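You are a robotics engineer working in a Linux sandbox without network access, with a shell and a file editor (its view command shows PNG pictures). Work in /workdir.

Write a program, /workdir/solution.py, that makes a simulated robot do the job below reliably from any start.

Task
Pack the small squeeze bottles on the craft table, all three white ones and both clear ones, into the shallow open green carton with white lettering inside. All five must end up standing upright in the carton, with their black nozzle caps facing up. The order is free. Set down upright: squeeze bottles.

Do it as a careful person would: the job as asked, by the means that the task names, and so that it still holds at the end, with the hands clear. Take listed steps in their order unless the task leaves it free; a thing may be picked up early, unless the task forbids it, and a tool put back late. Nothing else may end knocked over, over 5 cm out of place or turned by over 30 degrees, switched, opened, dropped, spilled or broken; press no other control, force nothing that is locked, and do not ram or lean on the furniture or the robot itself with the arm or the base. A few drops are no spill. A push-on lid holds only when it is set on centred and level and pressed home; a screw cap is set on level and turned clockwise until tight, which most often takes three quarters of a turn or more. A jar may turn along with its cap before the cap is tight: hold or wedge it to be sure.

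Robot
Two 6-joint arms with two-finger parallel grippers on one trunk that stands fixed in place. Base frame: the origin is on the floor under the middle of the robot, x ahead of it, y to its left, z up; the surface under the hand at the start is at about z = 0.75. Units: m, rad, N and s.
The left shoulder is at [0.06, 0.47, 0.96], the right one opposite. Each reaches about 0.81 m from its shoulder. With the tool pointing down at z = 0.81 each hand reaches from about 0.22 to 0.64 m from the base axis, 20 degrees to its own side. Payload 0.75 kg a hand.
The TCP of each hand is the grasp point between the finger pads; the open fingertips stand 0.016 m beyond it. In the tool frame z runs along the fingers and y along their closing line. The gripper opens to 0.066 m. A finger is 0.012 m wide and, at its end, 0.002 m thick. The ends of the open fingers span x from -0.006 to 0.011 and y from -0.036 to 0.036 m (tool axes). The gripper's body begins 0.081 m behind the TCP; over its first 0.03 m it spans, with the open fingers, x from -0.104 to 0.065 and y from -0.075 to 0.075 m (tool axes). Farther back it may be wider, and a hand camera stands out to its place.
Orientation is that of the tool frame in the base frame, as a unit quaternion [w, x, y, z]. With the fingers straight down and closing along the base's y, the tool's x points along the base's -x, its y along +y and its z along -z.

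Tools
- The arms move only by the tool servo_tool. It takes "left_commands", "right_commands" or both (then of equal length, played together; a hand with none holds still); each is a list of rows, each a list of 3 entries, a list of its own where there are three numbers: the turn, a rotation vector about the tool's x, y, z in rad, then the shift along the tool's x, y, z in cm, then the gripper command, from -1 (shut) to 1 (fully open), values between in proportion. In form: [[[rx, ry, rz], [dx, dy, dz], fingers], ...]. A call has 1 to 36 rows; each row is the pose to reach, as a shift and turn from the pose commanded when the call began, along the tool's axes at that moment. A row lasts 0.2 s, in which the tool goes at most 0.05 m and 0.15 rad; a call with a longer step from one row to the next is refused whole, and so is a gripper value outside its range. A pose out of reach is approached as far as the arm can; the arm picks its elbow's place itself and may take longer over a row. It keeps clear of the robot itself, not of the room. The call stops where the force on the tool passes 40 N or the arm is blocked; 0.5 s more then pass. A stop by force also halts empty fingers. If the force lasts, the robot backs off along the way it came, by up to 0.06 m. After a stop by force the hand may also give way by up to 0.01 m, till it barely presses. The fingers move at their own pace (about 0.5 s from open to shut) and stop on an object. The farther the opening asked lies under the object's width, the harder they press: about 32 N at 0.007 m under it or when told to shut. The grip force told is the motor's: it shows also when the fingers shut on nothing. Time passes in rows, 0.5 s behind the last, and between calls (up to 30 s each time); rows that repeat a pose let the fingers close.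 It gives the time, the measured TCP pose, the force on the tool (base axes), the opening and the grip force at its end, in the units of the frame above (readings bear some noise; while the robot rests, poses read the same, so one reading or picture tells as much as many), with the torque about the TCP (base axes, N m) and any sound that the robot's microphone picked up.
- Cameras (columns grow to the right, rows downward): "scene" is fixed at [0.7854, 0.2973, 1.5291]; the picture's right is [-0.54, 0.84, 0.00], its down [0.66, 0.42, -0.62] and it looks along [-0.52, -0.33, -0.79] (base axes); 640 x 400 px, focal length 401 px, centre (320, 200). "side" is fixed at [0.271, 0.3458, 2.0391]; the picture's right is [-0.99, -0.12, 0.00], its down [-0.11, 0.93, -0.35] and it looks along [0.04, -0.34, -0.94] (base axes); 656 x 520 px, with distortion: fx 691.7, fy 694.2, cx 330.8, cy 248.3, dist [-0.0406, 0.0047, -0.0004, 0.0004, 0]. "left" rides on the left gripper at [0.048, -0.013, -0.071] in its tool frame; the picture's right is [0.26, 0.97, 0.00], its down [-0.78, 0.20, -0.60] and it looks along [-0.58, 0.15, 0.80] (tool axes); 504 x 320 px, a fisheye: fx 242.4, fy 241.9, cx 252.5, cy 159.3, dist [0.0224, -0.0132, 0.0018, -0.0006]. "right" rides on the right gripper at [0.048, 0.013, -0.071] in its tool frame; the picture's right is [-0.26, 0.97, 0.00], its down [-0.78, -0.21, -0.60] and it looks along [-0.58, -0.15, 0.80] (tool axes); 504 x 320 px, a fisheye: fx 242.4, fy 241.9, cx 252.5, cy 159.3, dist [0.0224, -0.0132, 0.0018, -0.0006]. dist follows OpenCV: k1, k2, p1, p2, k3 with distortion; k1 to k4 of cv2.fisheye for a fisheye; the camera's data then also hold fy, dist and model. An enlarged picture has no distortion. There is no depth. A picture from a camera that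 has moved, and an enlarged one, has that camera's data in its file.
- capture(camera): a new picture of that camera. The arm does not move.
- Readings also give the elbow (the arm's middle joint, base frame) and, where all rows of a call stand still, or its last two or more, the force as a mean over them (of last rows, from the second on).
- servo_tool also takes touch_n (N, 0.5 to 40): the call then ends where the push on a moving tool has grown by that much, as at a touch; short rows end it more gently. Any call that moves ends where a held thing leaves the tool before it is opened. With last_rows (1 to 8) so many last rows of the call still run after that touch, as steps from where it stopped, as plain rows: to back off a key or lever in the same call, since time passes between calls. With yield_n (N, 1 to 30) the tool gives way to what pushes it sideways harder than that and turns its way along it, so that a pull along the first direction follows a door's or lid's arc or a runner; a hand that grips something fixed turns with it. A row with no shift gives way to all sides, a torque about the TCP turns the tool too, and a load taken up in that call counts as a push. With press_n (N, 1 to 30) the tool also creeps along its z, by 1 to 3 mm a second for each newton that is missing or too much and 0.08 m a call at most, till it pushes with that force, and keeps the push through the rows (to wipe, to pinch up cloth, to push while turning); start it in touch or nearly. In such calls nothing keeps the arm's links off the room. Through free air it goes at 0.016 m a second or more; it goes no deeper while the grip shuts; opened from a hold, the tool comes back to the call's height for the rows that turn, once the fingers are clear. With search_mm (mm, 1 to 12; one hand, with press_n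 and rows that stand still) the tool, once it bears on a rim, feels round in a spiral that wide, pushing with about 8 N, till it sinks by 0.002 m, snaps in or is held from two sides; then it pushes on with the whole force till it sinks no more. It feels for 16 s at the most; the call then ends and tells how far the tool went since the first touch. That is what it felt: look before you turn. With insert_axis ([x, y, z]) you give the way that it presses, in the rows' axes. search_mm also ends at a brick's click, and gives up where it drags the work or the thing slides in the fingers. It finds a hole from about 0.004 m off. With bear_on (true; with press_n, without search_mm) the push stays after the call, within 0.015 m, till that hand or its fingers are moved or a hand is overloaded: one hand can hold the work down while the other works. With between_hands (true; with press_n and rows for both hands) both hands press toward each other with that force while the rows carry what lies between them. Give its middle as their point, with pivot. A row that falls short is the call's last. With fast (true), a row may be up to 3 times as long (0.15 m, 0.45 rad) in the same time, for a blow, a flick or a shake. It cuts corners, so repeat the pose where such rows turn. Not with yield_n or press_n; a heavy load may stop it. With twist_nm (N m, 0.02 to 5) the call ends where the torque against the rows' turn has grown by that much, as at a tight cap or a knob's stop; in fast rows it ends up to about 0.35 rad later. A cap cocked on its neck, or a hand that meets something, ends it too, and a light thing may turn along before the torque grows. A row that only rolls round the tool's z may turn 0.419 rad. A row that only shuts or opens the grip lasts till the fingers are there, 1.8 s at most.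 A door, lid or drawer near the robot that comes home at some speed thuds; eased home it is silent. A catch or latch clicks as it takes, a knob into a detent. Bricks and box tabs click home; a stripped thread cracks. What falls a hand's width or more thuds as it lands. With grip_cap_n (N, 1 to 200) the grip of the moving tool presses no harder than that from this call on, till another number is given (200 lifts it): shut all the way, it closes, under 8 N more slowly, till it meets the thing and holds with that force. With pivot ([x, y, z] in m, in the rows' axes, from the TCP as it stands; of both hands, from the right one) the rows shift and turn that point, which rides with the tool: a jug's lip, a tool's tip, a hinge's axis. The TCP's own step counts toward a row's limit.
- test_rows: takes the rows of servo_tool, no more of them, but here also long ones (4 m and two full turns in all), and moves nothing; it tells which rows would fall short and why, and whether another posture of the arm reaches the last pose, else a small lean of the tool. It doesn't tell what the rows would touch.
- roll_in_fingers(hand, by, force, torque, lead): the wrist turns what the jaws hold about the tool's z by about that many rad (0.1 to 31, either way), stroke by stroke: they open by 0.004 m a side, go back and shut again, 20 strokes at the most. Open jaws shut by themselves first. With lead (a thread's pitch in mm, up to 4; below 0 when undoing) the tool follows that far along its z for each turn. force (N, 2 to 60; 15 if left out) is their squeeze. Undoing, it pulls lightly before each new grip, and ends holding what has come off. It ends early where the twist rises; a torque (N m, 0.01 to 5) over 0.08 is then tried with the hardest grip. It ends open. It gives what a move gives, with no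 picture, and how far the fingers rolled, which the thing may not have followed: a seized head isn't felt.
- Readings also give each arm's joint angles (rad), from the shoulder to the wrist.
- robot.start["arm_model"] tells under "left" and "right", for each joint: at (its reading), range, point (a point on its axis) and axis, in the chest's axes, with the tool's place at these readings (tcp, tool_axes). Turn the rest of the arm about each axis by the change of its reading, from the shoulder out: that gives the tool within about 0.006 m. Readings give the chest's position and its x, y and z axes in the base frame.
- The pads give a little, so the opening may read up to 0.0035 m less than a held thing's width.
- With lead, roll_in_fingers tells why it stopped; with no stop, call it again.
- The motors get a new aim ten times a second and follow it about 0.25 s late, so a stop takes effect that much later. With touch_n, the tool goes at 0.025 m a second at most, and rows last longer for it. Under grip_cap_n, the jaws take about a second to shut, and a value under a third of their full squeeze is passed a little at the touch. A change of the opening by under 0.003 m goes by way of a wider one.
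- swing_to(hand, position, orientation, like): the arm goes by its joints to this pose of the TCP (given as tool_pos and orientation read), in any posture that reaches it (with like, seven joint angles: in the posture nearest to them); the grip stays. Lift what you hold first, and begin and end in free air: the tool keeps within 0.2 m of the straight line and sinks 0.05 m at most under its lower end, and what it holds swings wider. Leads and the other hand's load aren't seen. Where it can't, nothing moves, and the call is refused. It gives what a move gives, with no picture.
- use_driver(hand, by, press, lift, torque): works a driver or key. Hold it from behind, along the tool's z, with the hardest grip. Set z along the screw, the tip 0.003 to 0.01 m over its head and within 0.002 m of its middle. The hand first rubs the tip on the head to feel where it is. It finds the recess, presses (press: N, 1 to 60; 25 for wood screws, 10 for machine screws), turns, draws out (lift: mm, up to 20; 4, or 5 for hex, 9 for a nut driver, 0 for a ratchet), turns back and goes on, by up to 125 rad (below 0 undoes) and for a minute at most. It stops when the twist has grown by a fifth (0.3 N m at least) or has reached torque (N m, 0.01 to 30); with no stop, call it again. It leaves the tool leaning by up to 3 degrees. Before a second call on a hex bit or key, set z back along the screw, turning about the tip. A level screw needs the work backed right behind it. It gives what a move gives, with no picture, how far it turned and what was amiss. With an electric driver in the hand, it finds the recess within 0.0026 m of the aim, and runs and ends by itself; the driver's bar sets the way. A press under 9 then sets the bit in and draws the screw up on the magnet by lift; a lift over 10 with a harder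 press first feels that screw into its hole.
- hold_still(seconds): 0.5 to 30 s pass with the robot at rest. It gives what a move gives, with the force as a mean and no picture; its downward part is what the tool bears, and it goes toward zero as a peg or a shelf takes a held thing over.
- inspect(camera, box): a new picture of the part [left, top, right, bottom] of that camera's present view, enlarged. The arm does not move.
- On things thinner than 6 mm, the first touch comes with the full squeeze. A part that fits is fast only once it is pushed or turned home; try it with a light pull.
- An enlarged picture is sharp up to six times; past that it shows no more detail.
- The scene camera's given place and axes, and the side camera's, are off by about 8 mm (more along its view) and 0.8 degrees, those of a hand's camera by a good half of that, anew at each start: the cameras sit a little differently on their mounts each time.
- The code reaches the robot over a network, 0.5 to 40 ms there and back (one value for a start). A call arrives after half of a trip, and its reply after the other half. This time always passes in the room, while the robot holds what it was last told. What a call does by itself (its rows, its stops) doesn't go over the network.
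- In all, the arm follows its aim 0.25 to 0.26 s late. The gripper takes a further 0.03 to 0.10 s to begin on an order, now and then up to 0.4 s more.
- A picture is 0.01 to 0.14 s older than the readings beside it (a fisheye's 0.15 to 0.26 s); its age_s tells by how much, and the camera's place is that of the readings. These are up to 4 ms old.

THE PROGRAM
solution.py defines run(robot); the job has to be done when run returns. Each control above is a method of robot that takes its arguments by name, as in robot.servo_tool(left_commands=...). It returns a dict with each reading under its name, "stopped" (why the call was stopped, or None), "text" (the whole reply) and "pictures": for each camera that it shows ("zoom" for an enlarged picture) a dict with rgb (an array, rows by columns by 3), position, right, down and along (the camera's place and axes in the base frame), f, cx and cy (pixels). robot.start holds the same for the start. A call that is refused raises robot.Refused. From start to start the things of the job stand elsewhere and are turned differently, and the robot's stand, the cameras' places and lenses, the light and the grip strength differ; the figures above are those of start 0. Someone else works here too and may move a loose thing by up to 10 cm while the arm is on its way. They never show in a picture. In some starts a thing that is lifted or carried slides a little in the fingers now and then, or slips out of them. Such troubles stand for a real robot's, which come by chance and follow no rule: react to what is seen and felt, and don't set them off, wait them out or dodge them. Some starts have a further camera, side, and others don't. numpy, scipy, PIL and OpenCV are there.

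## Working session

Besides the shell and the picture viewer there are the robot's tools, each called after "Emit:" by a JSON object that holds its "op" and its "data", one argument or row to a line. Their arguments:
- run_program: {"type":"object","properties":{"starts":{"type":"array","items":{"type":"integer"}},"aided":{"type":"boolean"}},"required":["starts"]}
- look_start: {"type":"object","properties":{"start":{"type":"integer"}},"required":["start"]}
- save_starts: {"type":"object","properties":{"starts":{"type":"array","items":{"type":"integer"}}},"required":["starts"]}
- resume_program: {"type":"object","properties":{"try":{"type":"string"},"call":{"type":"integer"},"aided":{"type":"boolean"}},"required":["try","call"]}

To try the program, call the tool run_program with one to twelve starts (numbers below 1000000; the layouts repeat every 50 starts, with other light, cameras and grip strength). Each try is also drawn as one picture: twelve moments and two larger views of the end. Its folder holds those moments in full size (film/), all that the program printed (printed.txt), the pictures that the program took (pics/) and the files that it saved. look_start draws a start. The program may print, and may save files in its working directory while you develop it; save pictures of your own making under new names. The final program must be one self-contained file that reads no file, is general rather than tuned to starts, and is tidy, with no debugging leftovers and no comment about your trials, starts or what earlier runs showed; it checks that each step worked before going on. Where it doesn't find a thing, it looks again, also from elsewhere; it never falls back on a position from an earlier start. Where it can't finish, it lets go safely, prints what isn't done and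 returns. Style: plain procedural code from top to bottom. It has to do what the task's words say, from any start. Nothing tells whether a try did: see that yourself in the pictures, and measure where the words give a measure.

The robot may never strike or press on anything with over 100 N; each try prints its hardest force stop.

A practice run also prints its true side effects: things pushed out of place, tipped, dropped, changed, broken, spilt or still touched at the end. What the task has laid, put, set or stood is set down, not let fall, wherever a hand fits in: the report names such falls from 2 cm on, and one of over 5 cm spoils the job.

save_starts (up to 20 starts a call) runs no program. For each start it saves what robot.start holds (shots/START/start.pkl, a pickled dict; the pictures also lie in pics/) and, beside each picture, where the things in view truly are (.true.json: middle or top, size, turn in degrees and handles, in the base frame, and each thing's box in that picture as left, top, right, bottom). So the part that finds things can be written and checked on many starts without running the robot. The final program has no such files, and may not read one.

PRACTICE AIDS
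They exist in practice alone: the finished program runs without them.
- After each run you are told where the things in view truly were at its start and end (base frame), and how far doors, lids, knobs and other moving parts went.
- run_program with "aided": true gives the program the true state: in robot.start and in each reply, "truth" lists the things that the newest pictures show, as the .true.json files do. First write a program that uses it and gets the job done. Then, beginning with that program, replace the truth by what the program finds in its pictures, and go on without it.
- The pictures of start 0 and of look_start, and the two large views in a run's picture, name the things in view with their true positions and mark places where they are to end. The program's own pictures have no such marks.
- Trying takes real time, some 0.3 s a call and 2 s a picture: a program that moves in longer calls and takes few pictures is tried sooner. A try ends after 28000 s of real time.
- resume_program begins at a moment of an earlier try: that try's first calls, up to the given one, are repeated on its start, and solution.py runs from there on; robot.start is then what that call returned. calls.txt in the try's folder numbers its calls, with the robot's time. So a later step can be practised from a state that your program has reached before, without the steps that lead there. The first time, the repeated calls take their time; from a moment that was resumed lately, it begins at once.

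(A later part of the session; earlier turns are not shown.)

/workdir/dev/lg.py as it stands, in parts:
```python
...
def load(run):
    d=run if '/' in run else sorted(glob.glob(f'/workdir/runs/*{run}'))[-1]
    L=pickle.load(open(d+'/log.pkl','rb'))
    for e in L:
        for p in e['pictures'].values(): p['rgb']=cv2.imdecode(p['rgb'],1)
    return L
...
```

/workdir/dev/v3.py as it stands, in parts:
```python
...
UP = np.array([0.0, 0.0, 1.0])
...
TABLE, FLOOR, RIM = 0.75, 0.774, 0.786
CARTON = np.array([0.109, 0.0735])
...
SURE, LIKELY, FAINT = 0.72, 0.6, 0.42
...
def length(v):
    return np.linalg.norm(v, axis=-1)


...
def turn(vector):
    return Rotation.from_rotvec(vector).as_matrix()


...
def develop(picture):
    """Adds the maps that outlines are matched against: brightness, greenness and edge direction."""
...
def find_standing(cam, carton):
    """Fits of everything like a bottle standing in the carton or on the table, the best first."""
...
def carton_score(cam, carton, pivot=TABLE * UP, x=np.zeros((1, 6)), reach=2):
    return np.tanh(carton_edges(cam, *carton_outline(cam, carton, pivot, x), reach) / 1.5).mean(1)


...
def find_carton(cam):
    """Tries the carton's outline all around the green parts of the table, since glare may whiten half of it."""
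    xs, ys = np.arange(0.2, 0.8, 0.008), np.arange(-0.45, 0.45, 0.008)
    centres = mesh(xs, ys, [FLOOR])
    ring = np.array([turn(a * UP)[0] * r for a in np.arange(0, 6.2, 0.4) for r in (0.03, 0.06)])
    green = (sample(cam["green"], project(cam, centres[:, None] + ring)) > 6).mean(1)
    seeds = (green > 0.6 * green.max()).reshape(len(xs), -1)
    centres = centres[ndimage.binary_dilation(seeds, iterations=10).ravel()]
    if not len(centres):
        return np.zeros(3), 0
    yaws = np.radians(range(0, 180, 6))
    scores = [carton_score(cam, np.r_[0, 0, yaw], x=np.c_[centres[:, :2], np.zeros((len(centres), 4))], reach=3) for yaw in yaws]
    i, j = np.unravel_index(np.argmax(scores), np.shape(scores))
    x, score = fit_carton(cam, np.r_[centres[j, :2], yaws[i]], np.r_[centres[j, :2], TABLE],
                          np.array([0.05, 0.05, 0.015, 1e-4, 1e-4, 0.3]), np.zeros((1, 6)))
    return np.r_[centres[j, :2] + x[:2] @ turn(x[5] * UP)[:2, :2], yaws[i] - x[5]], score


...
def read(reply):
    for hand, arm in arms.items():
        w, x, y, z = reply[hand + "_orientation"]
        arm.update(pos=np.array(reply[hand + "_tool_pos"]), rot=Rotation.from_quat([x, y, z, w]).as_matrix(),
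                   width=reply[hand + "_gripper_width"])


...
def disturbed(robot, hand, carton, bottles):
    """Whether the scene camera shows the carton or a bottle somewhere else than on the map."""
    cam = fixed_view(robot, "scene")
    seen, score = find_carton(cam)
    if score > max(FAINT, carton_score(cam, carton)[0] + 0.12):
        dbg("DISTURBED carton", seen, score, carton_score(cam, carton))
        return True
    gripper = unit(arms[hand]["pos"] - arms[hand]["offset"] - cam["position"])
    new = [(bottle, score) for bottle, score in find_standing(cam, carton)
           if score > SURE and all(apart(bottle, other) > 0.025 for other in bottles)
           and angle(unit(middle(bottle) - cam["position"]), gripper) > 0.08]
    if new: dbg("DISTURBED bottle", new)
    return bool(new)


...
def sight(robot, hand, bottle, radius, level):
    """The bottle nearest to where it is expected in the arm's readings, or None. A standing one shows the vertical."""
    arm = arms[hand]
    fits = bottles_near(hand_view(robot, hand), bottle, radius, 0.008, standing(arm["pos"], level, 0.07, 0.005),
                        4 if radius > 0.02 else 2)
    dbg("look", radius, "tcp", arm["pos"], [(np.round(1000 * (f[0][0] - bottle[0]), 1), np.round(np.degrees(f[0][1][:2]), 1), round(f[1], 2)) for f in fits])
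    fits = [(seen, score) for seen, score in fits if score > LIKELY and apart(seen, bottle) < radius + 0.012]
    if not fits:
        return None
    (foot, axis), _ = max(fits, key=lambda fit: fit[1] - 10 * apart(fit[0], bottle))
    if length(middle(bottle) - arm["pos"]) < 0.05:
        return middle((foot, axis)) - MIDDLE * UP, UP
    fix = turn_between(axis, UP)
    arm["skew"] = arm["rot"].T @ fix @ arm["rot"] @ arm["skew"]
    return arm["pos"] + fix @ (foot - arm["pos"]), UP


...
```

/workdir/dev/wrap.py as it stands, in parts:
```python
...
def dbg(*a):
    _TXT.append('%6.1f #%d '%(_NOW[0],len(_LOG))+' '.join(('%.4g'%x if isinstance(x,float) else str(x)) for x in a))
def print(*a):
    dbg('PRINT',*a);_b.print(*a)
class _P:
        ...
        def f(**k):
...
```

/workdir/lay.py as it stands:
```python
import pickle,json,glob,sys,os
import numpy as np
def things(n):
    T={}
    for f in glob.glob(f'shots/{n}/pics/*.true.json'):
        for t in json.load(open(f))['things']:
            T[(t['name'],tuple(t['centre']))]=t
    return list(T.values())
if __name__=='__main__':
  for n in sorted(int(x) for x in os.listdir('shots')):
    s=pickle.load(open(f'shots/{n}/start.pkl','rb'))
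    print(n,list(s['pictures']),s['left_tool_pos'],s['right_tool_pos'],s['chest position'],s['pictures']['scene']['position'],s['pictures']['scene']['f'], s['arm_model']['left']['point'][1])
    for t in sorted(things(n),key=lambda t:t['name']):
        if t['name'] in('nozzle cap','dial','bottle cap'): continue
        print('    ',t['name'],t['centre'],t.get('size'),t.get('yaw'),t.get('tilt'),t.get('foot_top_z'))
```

```bash
cd /workdir && sed -n 1,62p runs/008_start50/dbg.txt | cut -c1-250; for s in 51 54 58 62; do echo == $s; grep -B3 -m2 "FAILED" runs/008_start$s/dbg.txt | cut -c1-260; grep align runs/008_start$s/dbg.txt | head -4; done
```

```text
   3.1 #2 move left [0.29   0.4702 1.0599 0.     0.     0.    ] err [ 2.3  0.4 -2.2] F [12.0, -0.7, 5.0] w 0.0663 
   5.8 #3 move left [0.1744 0.6697 1.0599 1.05   0.     0.    ] err [-2.6 -3.8 -6.7] F [-3.7, -9.3, -5.1] w 0.0663 
   8.2 #4 move right [ 0.29   -0.4698  1.0599  0.      0.      0.    ] err [ 2.7  0.6 -1.8] F [11.2, 1.3, 2.6] w 0.066 
  10.9 #5 move right [ 0.1744 -0.6693  1.0599 -1.05    0.      0.    ] err [-2.4  4.8 -5.3] F [-3.1, 8.4, -5.8] w 0.066 
  10.9 #6 carton scene [0.5508 0.0296 1.6643] 0.8832647
  10.9 #6 bottle scene [ 0.4242 -0.1593  0.7495] 0.9157 0.9157
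  10.9 #6 bottle scene [ 0.4222 -0.2472  0.7498] 0.8761 0.8761
  10.9 #6 bottle scene [0.3168 0.0614 0.7497] 0.857 0.857
  10.9 #6 bottle scene [ 0.2828 -0.2262  0.7498] 0.8435 0.8435
  10.9 #6 bottle scene [0.419  0.1211 0.7496] 0.8075 0.8075
  14.7 #7 move left [0.29   0.4702 1.0599 0.     0.     0.    ] err [-5.4  0.8 -1.9] F [-9.1, 0.8, -6.1] w 0.0663 
  17.8 #8 move left [ 0.4601  0.111   0.985  -0.7316  0.      0.4   ] err [-2.7  4.8  1.7] F [-11.8, 11.6, -3.3] w 0.0663 
  18.8 #9 move left [ 0.4601  0.111   0.9482 -0.7316  0.      0.4   ] err [-0.1  2.   8.2] F [3.0, -1.8, 5.9] w 0.0663 
  19.8 #11 align left [-0.2 -9.2 -5.7] [-2.5  0.1  0.4] 0.60911524 offset [-0.2 -9.2 -5.7]
  21.2 #12 move left [ 0.4601  0.111   1.     -0.7241 -0.0338  0.4264] err [ -1.2   2.7 -16.7] F [-0.2, -0.2, -8.1] w 0.0663 
  24.3 #13 move left [0.29   0.4702 1.0599 0.     0.     0.    ] err [ 3.  -1.  -1.6] F [11.3, -1.2, 4.1] w 0.0663 
  27.1 #14 move left [0.1744 0.6697 1.0599 1.05   0.     0.    ] err [-2.7 -2.8 -6.7] F [-3.9, -8.9, -6.2] w 0.0663 
  29.8 #15 move right [ 0.29   -0.4698  1.0599  0.      0.      0.    ] err [-4.1 -1.3 -1.4] F [-9.1, -1.3, -5.6] w 0.066 
  33.5 #16 move right [ 0.4654 -0.0573  0.985   0.7941  0.      0.4   ] err [-0.6 -2.2  0.7] F [-14.3, -14.3, -5.7] w 0.066 
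  34.4 #17 move right [ 0.4654 -0.0573  0.9482  0.7941  0.      0.4   ] err [2.  0.9 7.2] F [1.6, 1.5, 5.7] w 0.066 
  35.5 #19 align right [-2.9  3.7  1. ] [-3.   2.6  1.2] 0.64518905 offset [-2.9  3.7  1. ]
  36.8 #20 move right [ 0.4654 -0.0573  1.      0.8161 -0.0037  0.3302] err [  0.7  -0.  -10.7] F [-6.7, -7.4, -6.8] w 0.066 
  40.4 #21 move right [ 0.29   -0.4698  1.0599  0.      0.      0.    ] err [ 2.8 -0.1 -2.3] F [11.3, 1.5, 4.1] w 0.066 
  43.1 #22 move right [ 0.1744 -0.6693  1.0599 -1.05    0.      0.    ] err [-2.2  4.4 -4.2] F [-3.1, 8.3, -4.8] w 0.066 
  43.1 #22 plan 11.91 left [ 0.3192  0.0609  0.8079 -0.2245  0.      0.6283] [ 0.5787  0.0995  0.8322 -0.8813  0.      0.6283]
  47.7 #24 move left [0.29   0.4702 1.0599 0.     0.     0.    ] err [-4.1  1.3 -1.7] F [-9.5, 1.5, -6.0] w 0.0596 
  50.8 #25 move left [ 0.2321  0.0715  0.985  -0.2245  0.      0.6283] err [-0.2  4.9  2.1] F [-1.2, 12.8, -1.8] w 0.0596 
  51.8 #26 move left [ 0.2321  0.0715  0.925  -0.2245  0.      0.6283] err [0.1 0.5 8.6] F [-0.1, -2.1, 6.6] w 0.0596 
  51.8 #27 DISTURBED carton [0.5508 0.0295 1.662 ] 0.88238764 [0.5833]
  51.8 #27 PICK FAILED
  53.2 #28 move left [ 0.2321  0.0715  1.     -0.2245 -0.      0.6283] err [ -0.3   2.3 -12. ] F [2.0, -0.5, -8.9] w 0.0596 
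  56.4 #29 move left [0.29   0.4702 1.0599 0.     0.     0.    ] err [-3.   0.8 -2.3] F [-8.1, -1.2, -8.0] w 0.0659 
  59.1 #30 move left [0.1744 0.6697 1.0599 1.05   0.     0.    ] err [-1.8 -4.  -7.4] F [-3.1, -8.4, -4.6] w 0.0659 
  59.1 #31 carton scene [0.5507 0.0299 1.6639] 0.8835848
  59.1 #31 bottle scene [ 0.4243 -0.1594  0.7495] 0.918 0.918
  59.1 #31 bottle scene [ 0.4221 -0.2471  0.7498] 0.8752 0.8752
  59.1 #31 bottle scene [0.3168 0.0615 0.7497] 0.8576 0.8576
  59.1 #31 bottle scene [ 0.2829 -0.2262  0.7498] 0.8444 0.8444
  59.1 #31 bottle scene [0.4191 0.1209 0.7497] 0.8014 0.8014
  59.1 #31 plan 12.21 right [ 0.2823 -0.2241  0.8075  1.877   0.      0.7854] [ 0.5897 -0.0119  0.8318  0.4518  0.      0.7854]
  64.7 #33 move right [ 0.29   -0.4698  1.0599  0.      0.      0.    ] err [-4.9 -2.2  0.3] F [-9.1, -0.7, -5.8] w 0.0599 
  70.9 #34 move right [ 0.3145 -0.3314  0.985   1.877   0.      0.7854] err [-1.3 -0.9  2. ] F [-10.9, 1.0, -2.9] w 0.0599 
  71.8 #35 move right [ 0.3145 -0.3314  0.925   1.877   0.      0.7854] err [ 1.5 -0.7  5.3] F [1.3, -1.9, 6.1] w 0.0599 
  71.8 #36 DISTURBED carton [0.5506 0.0301 1.6643] 0.88457114 [0.5614]
  71.8 #36 PICK FAILED
  73.3 #37 move right [ 0.3145 -0.3314  1.      1.877   0.      0.7854] err [-1.2 -0.4 -5.3] F [0.7, 1.4, -9.8] w 0.0599 
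  79.4 #38 move right [ 0.29   -0.4698  1.0599  0.      0.      0.    ] err [-2.1  1.1 -0.2] F [-8.1, 1.8, -8.8] w 0.0659 
  82.2 #39 move right [ 0.1744 -0.6693  1.0599 -1.05    0.      0.    ] err [-0.7  4.6 -5.4] F [-2.9, 7.7, -5.1] w 0.0659 
  82.2 #40 carton scene [0.5507 0.0299 1.664 ] 0.8855982
  82.2 #40 bottle scene [ 0.4242 -0.1594  0.7495] 0.9178 0.9178
  82.2 #40 bottle scene [ 0.4222 -0.2472  0.7498] 0.8774 0.8774
  82.2 #40 bottle scene [0.3167 0.0615 0.7497] 0.856 0.856
  82.2 #40 bottle scene [ 0.2828 -0.2263  0.7498] 0.8449 0.8449
  82.2 #40 bottle scene [0.4192 0.1207 0.7496] 0.812 0.812
  82.2 #40 plan 12.26 right [ 0.4221 -0.2451  0.8075  1.5982  0.      0.7854] [ 0.5898 -0.0119  0.8318  0.4517  0.      0.7854]
  87.3 #42 move right [ 0.29   -0.4698  1.0599  0.      0.      0.    ] err [-4.1 -0.9 -0.6] F [-9.8, -1.3, -5.8] w 0.0602 
  92.8 #43 move right [ 0.4224 -0.3577  0.985   1.5982  0.      0.7854] err [-1.7 -0.7  0.8] F [-11.6, 1.0, -2.9] w 0.0602 
  93.8 #44 move right [ 0.4224 -0.3577  0.925   1.5982  0.      0.7854] err [0.7 0.4 6. ] F [2.8, -1.1, 5.2] w 0.0602 
  93.8 #45 DISTURBED carton [0.5507 0.0302 1.6638] 0.88732815 [0.5664]
  93.8 #45 PICK FAILED
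  95.2 #46 move right [ 0.4224 -0.3577  1.      1.5982  0.      0.7854] err [-0.8  1.  -8.8] F [0.5, 1.1, -8.6] w 0.0602 
 100.7 #47 move right [ 0.29   -0.4698  1.0599  0.      0.      0.    ] err [-1.2  0.5 -4.7] F [-0.1, 1.4, -7.6] w 0.066 
== 51
  54.9 #29 move left [ 0.5108  0.281   0.985  -2.0646  0.      1.1345] err [-0.8  1.6  0.9] F [-24.9, 1.5, -1.4] w 0.0598 
  56.0 #30 move left [ 0.5108  0.281   0.8902 -2.0646  0.      1.1345] err [0.9 0.5 6.5] F [6.2, 0.5, 4.5] w 0.0598 
  56.0 #31 DISTURBED carton [0.5816 0.0352 0.046 ] 0.833553 [0.1862]
  56.0 #31 PICK FAILED
--
  79.3 #43 move left [ 0.2387 -0.0275  0.985   0.1195  0.      1.1345] err [1.3 2.2 0. ] F [-0.6, 21.6, -1.1] w 0.0598 
  80.4 #44 move left [ 0.2387 -0.0275  0.8904  0.1195  0.      1.1345] err [ 1.6 -0.4  5.5] F [-1.2, -7.1, 4.5] w 0.0598 
  80.4 #45 DISTURBED carton [0.5816 0.0342 0.0479] 0.7913585 [0.1677]
  80.4 #45 PICK FAILED
  19.8 #14 align left [ 10.4 -13.   -0.1] [ 1.  -1.  -1.5] 0.73468494 offset [ 10.4 -13.   -0.1]
  35.1 #22 align right [ 9.1 -9.6 -0. ] [ 0.3  1.8 -0.6] 0.65380436 offset [ 9.1 -9.6 -0. ]
== 54
  55.8 #29 move right [ 0.2986 -0.3328  0.985   1.9215  0.      0.7854] err [-1.4 -0.4  1.3] F [-10.4, 0.1, -1.8] w 0.0601 
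  56.7 #30 move right [ 0.2986 -0.3328  0.925   1.9215  0.      0.7854] err [0.9 0.7 6.3] F [0.9, -2.4, 5.5] w 0.0601 
  56.7 #31 DISTURBED carton [0.5815 0.0137 1.9768] 0.89723635 [0.4193]
  56.7 #31 PICK FAILED
--
  78.3 #39 move right [ 0.3971 -0.3056  0.985   1.7651  0.      0.7854] err [-1.  -1.2  1.8] F [-12.0, -0.9, -0.9] w 0.0602 
  79.2 #40 move right [ 0.3971 -0.3056  0.925   1.7651  0.      0.7854] err [ 2.  -0.1  6. ] F [2.0, -1.7, 5.7] w 0.0602 
  79.2 #41 DISTURBED carton [0.5815 0.0137 1.9766] 0.8976528 [0.4176]
  79.2 #41 PICK FAILED
  21.0 #13 align left [-11.3 -23.7   1. ] [-2.1  1.4  1.5] 0.71290475 offset [-11.3 -23.7   1. ]
  36.3 #21 align right [-13.2 -12.5   2.8] [-1.   1.8  0.5] 0.64362174 offset [-13.2 -12.5   2.8]
== 58
 211.2 #145 move left [ 0.3127 -0.0422  0.985  -1.4139  0.      0.7854] err [0.2 2.7 0.9] F [-9.8, 13.9, -3.0] w 0.06 
 212.1 #146 move left [ 0.3127 -0.0422  0.925  -1.4139  0.      0.7854] err [ 1.3 -0.8  7.8] F [2.7, -2.4, 6.0] w 0.06 
 212.1 #147 DISTURBED carton [0.5706 0.084  1.7252] 0.8034289 [0.2573]
 212.1 #147 PICK FAILED
--
 229.2 #154 move left [ 0.2579 -0.0668  0.985  -0.8901  0.      0.7854] err [0.7 4.8 2.1] F [-3.6, 12.5, -0.5] w 0.0598 
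 230.2 #155 move left [ 0.2579 -0.0668  0.925  -0.8901  0.      0.7854] err [2.7 0.2 8.9] F [0.5, -4.0, 6.5] w 0.0598 
 230.2 #156 DISTURBED carton [0.5708 0.0834 1.7272] 0.80060107 [0.2607]
 230.2 #156 PICK FAILED
  20.8 #12 align left [-10.3  -9.6   0.8] [ 2.9 -0.5 -4.2] 0.5373513 offset [-10.3  -9.6   0.8]
  36.5 #20 align right [-6.3 -1.5  2.5] [-1.6 -0.8 -2.8] 0.65162784 offset [-6.3 -1.5  2.5]
  80.4 #51 align left [6.4 6.3 0.4] [ 0.4 -0.1 -1. ] 0.2603738 offset [-3.8 -3.4  1.2]
 130.1 #89 align left [ 0.4 -1.8  3.7] [2.4 1.6 0.9] 0.31962776 offset [-3.4 -5.2  4.9]
== 62
  52.7 #26 move right [0.2672 0.0683 0.985  1.7903 0.     0.6283] err [ 1.5 -4.1 -1.9] F [-10.0, -19.2, -4.1] w 0.06 
  53.6 #27 move right [0.2672 0.0683 0.925  1.7903 0.     0.6283] err [ 2.1 -1.2  5.9] F [2.4, 3.1, 6.1] w 0.06 
  53.6 #28 DISTURBED carton [ 0.5009 -0.0647  2.5731] 0.96962816 [0.3626]
  53.6 #28 PICK FAILED
--
  74.6 #36 move right [ 0.3007 -0.2152  0.985   1.7109  0.      0.4887] err [-1.5 -2.6  0.2] F [-12.3, -7.6, -5.6] w 0.0601 
  75.5 #37 move right [ 0.3007 -0.2152  0.925   1.7109  0.      0.4887] err [2.1 1.2 5.6] F [2.3, 0.1, 6.7] w 0.0601 
  75.5 #38 DISTURBED carton [ 0.5009 -0.0647  2.5723] 0.9688411 [0.3623]
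  75.5 #38 PICK FAILED
  20.0 #12 align left [-1.  -1.7 -3.6] [-1.6 -0.3  1.6] 0.74649096 offset [-1.  -1.7 -3.6]
  35.1 #20 align right [-5.6 -3.1  0.9] [-1.9 -1.2  3. ] 0.7353284 offset [-5.6 -3.1  0.9]
```

```bash
cd /workdir && python3 - <<'E'
s=open('dev/v3.py').read()
s=s.replace('''    return np.r_[centres[j, :2] + x[:2] @ turn(x[5] * UP)[:2, :2], yaws[i] - x[5]], score
''','''    sight = np.r_[centres[j, :2], FLOOR] + x[:3] @ turn(x[5] * UP) - cam["position"]
    centre = cam["position"] + sight * (FLOOR - cam["position"][2]) / sight[2]
    return np.r_[centre[:2], yaws[i] - x[5]], score
''')
s=s.replace('''    if score > max(FAINT, carton_score(cam, carton)[0] + 0.12):
''','''    change = length(seen[:2] - carton[:2]) + CARTON[0] * abs(np.sin(seen[2] - carton[2]))
    if change > 0.008 and score > max(FAINT, carton_score(cam, carton)[0] + 0.12):
''')
open('dev/v3.py','w').write(s)
E
cat > t21.py <<'E'
import sys,pickle,time;sys.path.insert(0,'dev')
import numpy as np;np.set_printoptions(precision=4,suppress=True,linewidth=200)
import v3
from v3 import *
from lay import things
for n in range(20):
    st=pickle.load(open(f'shots/{n}/start.pkl','rb'));T=things(n)
    cam=dict(develop(st['pictures'][sys.argv[1]]),range=2,lean=0.01)
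    c,sc=find_carton(cam)
    t=[t for t in T if 'carton' in t['name']][0];true=np.r_[t['centre'][:2],np.radians(t['yaw'])]
    F=find_standing(cam,c)
    B=np.array([t['centre'][:2] for t in T if 'squeeze' in t['name']]);e=(c-true)[:2]
    E=[f[0][0][:2]-B[length(B-f[0][0][:2]+e).argmin()]-e for f in F if f[1]>0.65]
    print(n,(1000*e).round(),'%.2f %.2f'%(sc,carton_score(cam,c)[0]),(1000*np.array(E)).round().astype(int).tolist())
E
(python3 t21.py scene > o0.txt & python3 t21.py side >o1.txt; wait); cat o0.txt o1.txt; grep -v " move " runs/008_start66/dbg.txt | cut -c1-230 | sed -n 8,70p
```

```text
0 [ -1. -10.] 0.89 0.90 [[0, 4], [-6, -2], [-9, -1], [-7, -4], [-1, 5]]
1 [-16.   9.] 0.90 0.88 [[-6, 3], [-3, -1], [3, -3], [-6, -9], [-10, 3]]
2 [-1. 10.] 0.94 0.93 [[2, -3], [0, 1], [-1, 2], [4, 0], [0, 3]]
3 [-6.  4.] 0.94 0.94 [[2, 1], [-2, -2], [-1, -1], [0, 1], [-2, -2]]
4 [-2. -8.] 0.93 0.91 [[-6, 2], [-2, -7], [-7, 0], [4, -4], [-3, -9]]
5 [-6. -1.] 0.88 0.85 [[1, 5], [4, 1], [0, 5], [4, -2], [6, -6]]
6 [-11.   6.] 0.79 0.79 [[-4, 2], [-3, -1], [-4, 0], [-2, 3], [-1, 2]]
7 [17.  3.] 0.96 0.96 [[-1, -3], [4, 0], [-2, -4], [1, 1], [3, -1]]
8 [-8.  8.] 0.89 0.88 [[-3, 3], [-2, 2], [0, 5], [-1, 7], [-2, 3]]
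9 [9. 7.] 0.93 0.93 [[0, 1], [-1, -1], [0, 1], [-1, 0], [-1, 0]]
10 [-1. -6.] 0.82 0.82 [[2, 1], [0, 1], [2, 0], [-2, 0], [-1, -1]]
11 [4. 3.] 0.64 0.65 [[-2, 2], [-1, 2], [-1, 2], [1, 2], [2, 1]]
12 [  5. -14.] 0.91 0.90 [[-1, 7], [2, -4], [-2, 5], [-1, 4], [4, 2]]
13 [21. -6.] 0.86 0.86 [[-2, 0], [2, 4], [-2, 1], [0, 2], [0, 5]]
14 [-1.  1.] 0.97 0.93 [[0, -6], [-1, -4], [-6, 7], [-4, 0], [-10, 10]]
15 [21. -9.] 0.94 0.83 [[0, 7], [-2, 5], [8, -5], [9, -10], [7, 5]]
16 [15. -8.] 0.83 0.82 [[-5, 1], [2, 4], [-2, -2], [-9, 1], [-1, 7]]
17 [-15. -13.] 0.73 0.72 [[0, -1], [0, 3], [-1, 0], [0, -5], [-1, -9]]
18 [18.  3.] 0.85 0.85 [[0, 3], [-4, 2], [-1, 3], [2, 1], [2, 1]]
19 [  0. -19.] 0.90 0.91 [[-1, 1], [0, -3], [0, -2], [-1, -4], [-2, 0]]
0 [-8. -2.] 0.87 0.86 [[0, 0], [0, 1], [-2, 1], [-2, 0], [-3, 0]]
1 [-7.  4.] 0.80 0.78 [[1, -2], [3, -6], [4, 0], [-1, -2]]
2 [-5. -3.] 0.66 0.66 [[2, 0], [1, 1], [4, 0]]
3 [ 12. -11.] 0.70 0.68 [[-2, 1], [1, 2], [-3, 1], [-3, -1], [-1, 3]]
4 [-2.  3.] 0.49 0.49 [[0, -5], [-3, 0], [3, -2], [1, -3], [-2, 0]]
5 [-10.   3.] 0.63 0.62 [[0, -3], [1, -2], [1, 1], [1, 1], [0, -4]]
6 [5. 8.] 0.56 0.55 [[0, -2], [-1, 1], [-2, 0], [0, -2], [1, -1]]
7 [  8. -11.] 0.73 0.72 [[-2, -2], [-2, 1], [-1, -4], [-2, 1], [1, -2]]
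8 [4. 7.] 0.67 0.67 [[0, -2], [-2, 0], [-1, -2], [0, -2], [-2, -1]]
9 [9. 0.] 0.74 0.73 [[-1, -2], [1, 1], [0, 1], [2, 0], [1, -2]]
10 [ 0. -1.] 0.77 0.75 [[0, 0], [1, 2], [0, -2], [1, 2], [1, -1]]
11 [2. 4.] 0.93 0.92 [[-1, -2], [1, -2], [1, 1], [1, 0], [1, 1]]
12 [ 2. -0.] 0.95 0.94 [[2, 2], [-2, 1], [-1, -1], [-1, 2], [-3, -1]]
13 [ 7. -4.] 0.61 0.61 [[-1, -1], [-1, 0], [0, -1], [-2, 0], [1, -2]]
14 [ 0. -3.] 0.67 0.66 [[0, -1], [-1, 1], [0, -2], [1, -2], [-2, 1]]
15 [ 9. 13.] 0.59 0.60 [[1, 2], [-2, 1], [2, 3], [-2, 0]]
16 [-0.  2.] 0.92 0.91 [[-3, 1], [1, -1], [1, -2]]
17 [-3. -2.] 0.95 0.95 [[-1, 1], [1, 1], [0, 1], [3, -1], [2, 0]]
18 [-3.  7.] 0.77 0.78 [[2, 0], [2, 0], [2, 0], [3, 2]]
19 [-4.  7.] 0.49 0.48 [[3, -2], [0, -4], [2, -2], [4, -1]]
  34.8 #19 align right [-1.3  3.4 -4.5] [ 2.  -1.1  1.3] 0.6506934 offset [-1.3  3.4 -4.5]
  42.3 #22 plan 9.31 right [ 0.3909 -0.1576  0.8082 -0.0249 -0.      0.6283] [ 0.4997 -0.0156  0.8322  0.5412  0.      0.6283]
  52.8 #29 look 0.04 tcp [ 0.3034 -0.1526  0.9318] [(array([21.8,  3.9,  8.9]), array([-3.1,  1. ]), np.float64(0.89)), (array([21.5,  3.9,  9.3]), array([-3.2,  1. ]), np.float64(0.89)), (array([21.9,  3.9,  8.9]), array([-3.2,  
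  56.4 #33 look 0.016 tcp [ 0.3557 -0.1471  0.8667] [(array([-0.4,  1.6,  2.3]), array([-0.5, -0. ]), np.float64(0.85)), (array([-0.3,  1.6,  2.2]), array([-0.4, -0. ]), np.float64(0.85))]
  58.7 #36 look 0.01 tcp [ 0.3795 -0.1427  0.8375] [(array([0.3, 0.6, 1. ]), array([-0.7,  0.2]), np.float64(0.81)), (array([0.3, 0.6, 1. ]), array([-0.6,  0.1]), np.float64(0.81))]
  61.0 #39 look 0.01 tcp [ 0.3999 -0.1449  0.8094] [(array([0.8, 0.2, 0.1]), array([-0.4,  0. ]), np.float64(0.89)), (array([0.8, 0.3, 0.1]), array([-0.3, -0. ]), np.float64(0.89))]
  69.9 #44 held [-0.4  0.3 -0. ] local [ 6.7 -0.2  3.7] axis [-0.7 -0.3] 0.9 w 0.0329 footz 0.93
  75.5 #50 held [-0.   0.1  0. ] local [ 6.7 -0.2  3.7] axis [-0.2 -0.3] 0.9019 w 0.0329 footz 0.8053
  75.5 #50 align right [-0.1 -2.9 -0.9] [ 0.  -1.8  0.2] 0.30262306 offset [-1.4  0.5 -5.5]
  75.5 #50 goal [ 0.4976 -0.0169  0.774 ] local [-0.069  0.033]
  77.6 #52 down 6.4 h 15.96
  78.5 #53 down 6.3 h 9.662
  79.4 #54 down 7.5 h 2.162
  80.3 #55 down 0 h 2.162
  91.9 #61 carton scene [0.4587 0.0493 2.5519] 0.89101696
  91.9 #61 bottle scene [0.3719 0.2959 0.7499] 0.8709 0.8709
  91.9 #61 bottle scene [ 0.2406 -0.1803  0.7499] 0.827 0.827
  91.9 #61 bottle scene [0.2544 0.2509 0.75  ] 0.7957 0.7957
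  91.9 #61 bottle scene [ 0.5121 -0.12    0.75  ] 0.774 0.774
  91.9 #61 bottle scene [ 0.4964 -0.0215  0.774 ] 0.7539 0.7539
  91.9 #61 plan 7.415 left [0.2572 0.2514 0.8085 0.2019 0.     0.3491] [ 0.4982  0.062   0.8325 -0.7499  0.      0.3491]
 101.2 #68 look 0.04 tcp [0.2098 0.2483 0.9278] [(array([21. , -3.8,  5.4]), array([-1.9,  1.6]), np.float64(0.87)), (array([20.9, -3.9,  5.4]), array([-1.9,  1.7]), np.float64(0.87)), (array([20.8, -3.5,  6.2]), array([-2.3,  1.3
 104.6 #72 look 0.016 tcp [0.2443 0.2533 0.8836] [(array([-4.6, -1.8,  0.2]), array([0. , 0.2]), np.float64(0.88)), (array([-4.7, -1.7, -0. ]), array([0.2, 0.2]), np.float64(0.88))]
 106.9 #75 look 0.01 tcp [0.2521 0.2527 0.8444] [(array([-0.7, -0.9, -0.4]), array([-0.9, -0.2]), np.float64(0.92)), (array([-0.7, -0.9, -0.3]), array([-0.9, -0.2]), np.float64(0.92))]
 109.2 #78 look 0.01 tcp [0.2626 0.2534 0.8087] [(array([-1. , -0.8,  0.3]), array([-0.8, -0.2]), np.float64(0.84)), (array([-0.9, -0.8,  0.4]), array([-0.9, -0.3]), np.float64(0.84))]
 121.0 #86 held [-1.3  3.7  0.3] local [2.8 0.2 5.8] axis [0.4 0.8] 0.8915 w 0.0337 footz 0.9287
 126.4 #92 held [-0.   0.1  0.1] local [2.8 0.2 5.8] axis [-0.2  0.2] 0.8652 w 0.0337 footz 0.8086
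 126.4 #92 align left [ 0.7  1.1 -1.9] [-1.1 -0.9 -0.1] 0.29587117 offset [-3.4  6.6 -3.9]
 126.4 #92 goal [0.4961 0.0639 0.774 ] local [-0.023 -0.033]
 128.5 #94 down 7.2 h 12.88
 129.4 #95 down 6 h 6.88
 130.3 #96 down 3.3 h 3.58
 131.2 #97 down 0.5 h 3.08
 142.4 #103 carton scene [0.4586 0.0489 2.55  ] 0.890995
 142.4 #103 bottle scene [0.3719 0.2959 0.7499] 0.8722 0.8722
 142.4 #103 bottle scene [ 0.241  -0.1806  0.75  ] 0.8301 0.8301
 142.4 #103 bottle scene [ 0.5121 -0.1201  0.75  ] 0.7755 0.7755
 142.4 #103 bottle scene [0.4997 0.0603 0.774 ] 0.7576 0.7576
 142.4 #103 bottle scene [ 0.4967 -0.0215  0.774 ] 0.7558 0.7558
 142.4 #103 plan 6.404 right [ 0.5124 -0.1177  0.8083  1.4442  0.      0.6283] [0.4425 0.0225 0.8322 0.3889 0.     0.6283]
 154.2 #110 look 0.04 tcp [ 0.4993 -0.2025  0.9338] [(array([-13.9,  17.1,  -0.1]), array([2.8, 0.5]), np.float64(0.74)), (array([-13.9,  17.7,  -1. ]), array([2.8, 0.7]), np.float64(0.74)), (array([-42.1,   2.4,  -7.1]), array([1
 157.8 #114 look 0.016 tcp [ 0.4978 -0.1425  0.8637] [(array([ 1.6, -1.5,  2.3]), array([-0.5, -0.4]), np.float64(0.79)), (array([ 1.6, -1.4,  2.3]), array([-0.5, -0.4]), np.float64(0.79))]
 160.2 #117 look 0.01 tcp [ 0.5053 -0.12    0.8319] [(array([0.3, 1.1, 0.2]), array([-0. , -0.1]), np.float64(0.83)), (array([0.3, 1.1, 0.2]), array([-0. , -0.1]), np.float64(0.83))]
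 162.3 #120 look 0.01 tcp [ 0.5074 -0.1001  0.807 ] [(array([ 0.8, -0.2,  0.3]), array([0.1, 0.1]), np.float64(0.93)), (array([ 0.8, -0.2,  0.4]), array([ 0.1, -0. ]), np.float64(0.92))]
 172.0 #125 held [-0.1 -1.3  0.2] local [ 9.4 -0.4  5.3] axis [-0.7  0. ] 0.892 w 0.0337 footz 0.9271
 177.3 #131 held [ 0.1  0.  -0. ] local [ 9.4 -0.4  5.3] axis [-0.1 -0.2] 0.8981 w 0.0337 footz 0.8055
 177.3 #131 align right [ 2.8 -3.9  1.8] [ 1.6  1.2 -0.6] 0.34157297 offset [ 1.5 -3.4 -3.6]
 177.3 #131 goal [0.4402 0.0215 0.774 ] local [-0.     0.033]
 179.2 #133 down 7.4 h 14.44
 180.1 #134 down 7.8 h 6.636
 181.0 #135 down 4.8 h 1.836
 181.9 #136 down 0.8 h 1.036
 193.6 #142 carton scene [0.4588 0.049  2.5524] 0.86664295
 193.6 #142 bottle scene [0.3719 0.296  0.7499] 0.8702 0.8702
 193.6 #142 bottle scene [0.4397 0.0137 0.774 ] 0.8542 0.8542
 193.6 #142 bottle scene [ 0.241  -0.1806  0.75  ] 0.8307 0.8307
 193.6 #142 bottle scene [ 0.4968 -0.0217  0.774 ] 0.7663 0.7663
 193.6 #142 bottle scene [0.4996 0.0602 0.774 ] 0.7496 0.7496
 193.6 #142 plan 3.277 left [ 0.3735  0.2935  0.8083 -1.0325  0.      0.1745] [ 0.441   0.1     0.8324 -0.7709  0.      0.1745]
 203.3 #149 look 0.04 tcp [0.3598 0.3157 0.9328] [(array([ 1.8, 10.4,  0.4]), array([-0.3, -2.8]), np.float64(0.93)), (array([ 3.1,  9. , -3.6]), array([-9.2,  4.7]), np.float64(0.3)), (array([16.6, -4.9,  0.8]), array([-0.7,  1.9
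 206.0 #152 look 0.016 tcp [0.3641 0.3152 0.8782] [(array([-0.7, -1.9,  2.4]), array([-0.3,  0.7]), np.float64(0.92)), (array([-0.8, -1.9,  2.2]), array([-0.2,  0.6]), np.float64(0.92))]
 208.3 #155 look 0.01 tcp [0.3686 0.3041 0.8412] [(array([-0.3, -1.8,  0.3]), array([0.2, 0.2]), np.float64(0.93)), (array([-0.3, -1.8,  0.4]), array([0.2, 0.3]), np.float64(0.93))]
 210.6 #158 look 0.01 tcp [0.3695 0.299  0.8068] [(array([-0.1, -1.9, -0.1]), array([0.1, 0.5]), np.float64(0.92)), (array([-0.2, -1.9, -0.1]), array([0.2, 0.4]), np.float64(0.92))]
```

```bash
cd /workdir && python3 - <<'E'
s=open('dev/v3.py').read()
s=s.replace('''[(np.round(1000 * (f[0][0] - bottle[0]), 1), np.round(np.degrees(f[0][1][:2]), 1), round(f[1], 2)) for f in fits])''','''*["%s%s %.2f" % (np.round(1000 * (f[0][0] - bottle[0])), np.round(np.degrees(f[0][1][:2] - bottle[1][:2]), 1), f[1]) for f in fits])''')
open('dev/v3.py','w').write(s)
E
cat dev/v3.py dev/wrap.py > solution.py
cat > dev/sumry.py <<'E'
import sys,glob,re,numpy as np
for d in sorted(glob.glob(f'/workdir/runs/{sys.argv[1]}_start*')):
    T=open(d+'/dbg.txt').read().split('\n')
    ev=[l[:170] for l in T if re.search('FAILED|DISTURBED|STOPPED|UNREACH|Traceback|Error|out of reach|RECOVER',l)]
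    looks=[max(float(x) for x in re.findall(r'\] (-?\d\.\d\d)',l)) for l in T if ' look ' in l]
    held=[float(l.split('] ')[-1].split()[0]) for l in T if ' held ' in l]
    slides=[np.abs(np.array(l.split('[')[1].split(']')[0].split(),float)).max() for l in T if ' held ' in l]
    H=[float(T[i].split(' h ')[1]) for i in range(len(T)-2) if ' down ' in T[i] and ' down ' not in T[i+2]]
    cams=[l.split()[3] for l in T if ' bottle ' in l and l.split()[2]=='bottle']
    print(d.split('/')[-1],T[-2].split()[0],'plans',sum(' plan ' in l for l in T),'look min %.2f held min %.2f slide %.1f'%(min(looks+[9]),min(held+[9]),max(slides+[0])),'h',np.round(H).astype(int).tolist(),'cams',{c:cams.count(c) for c in set(cams)})
    for l in ev[:int(sys.argv[2]) if len(sys.argv)>2 else 6]: print('     ',l)
E
```

```text
(no output)
```

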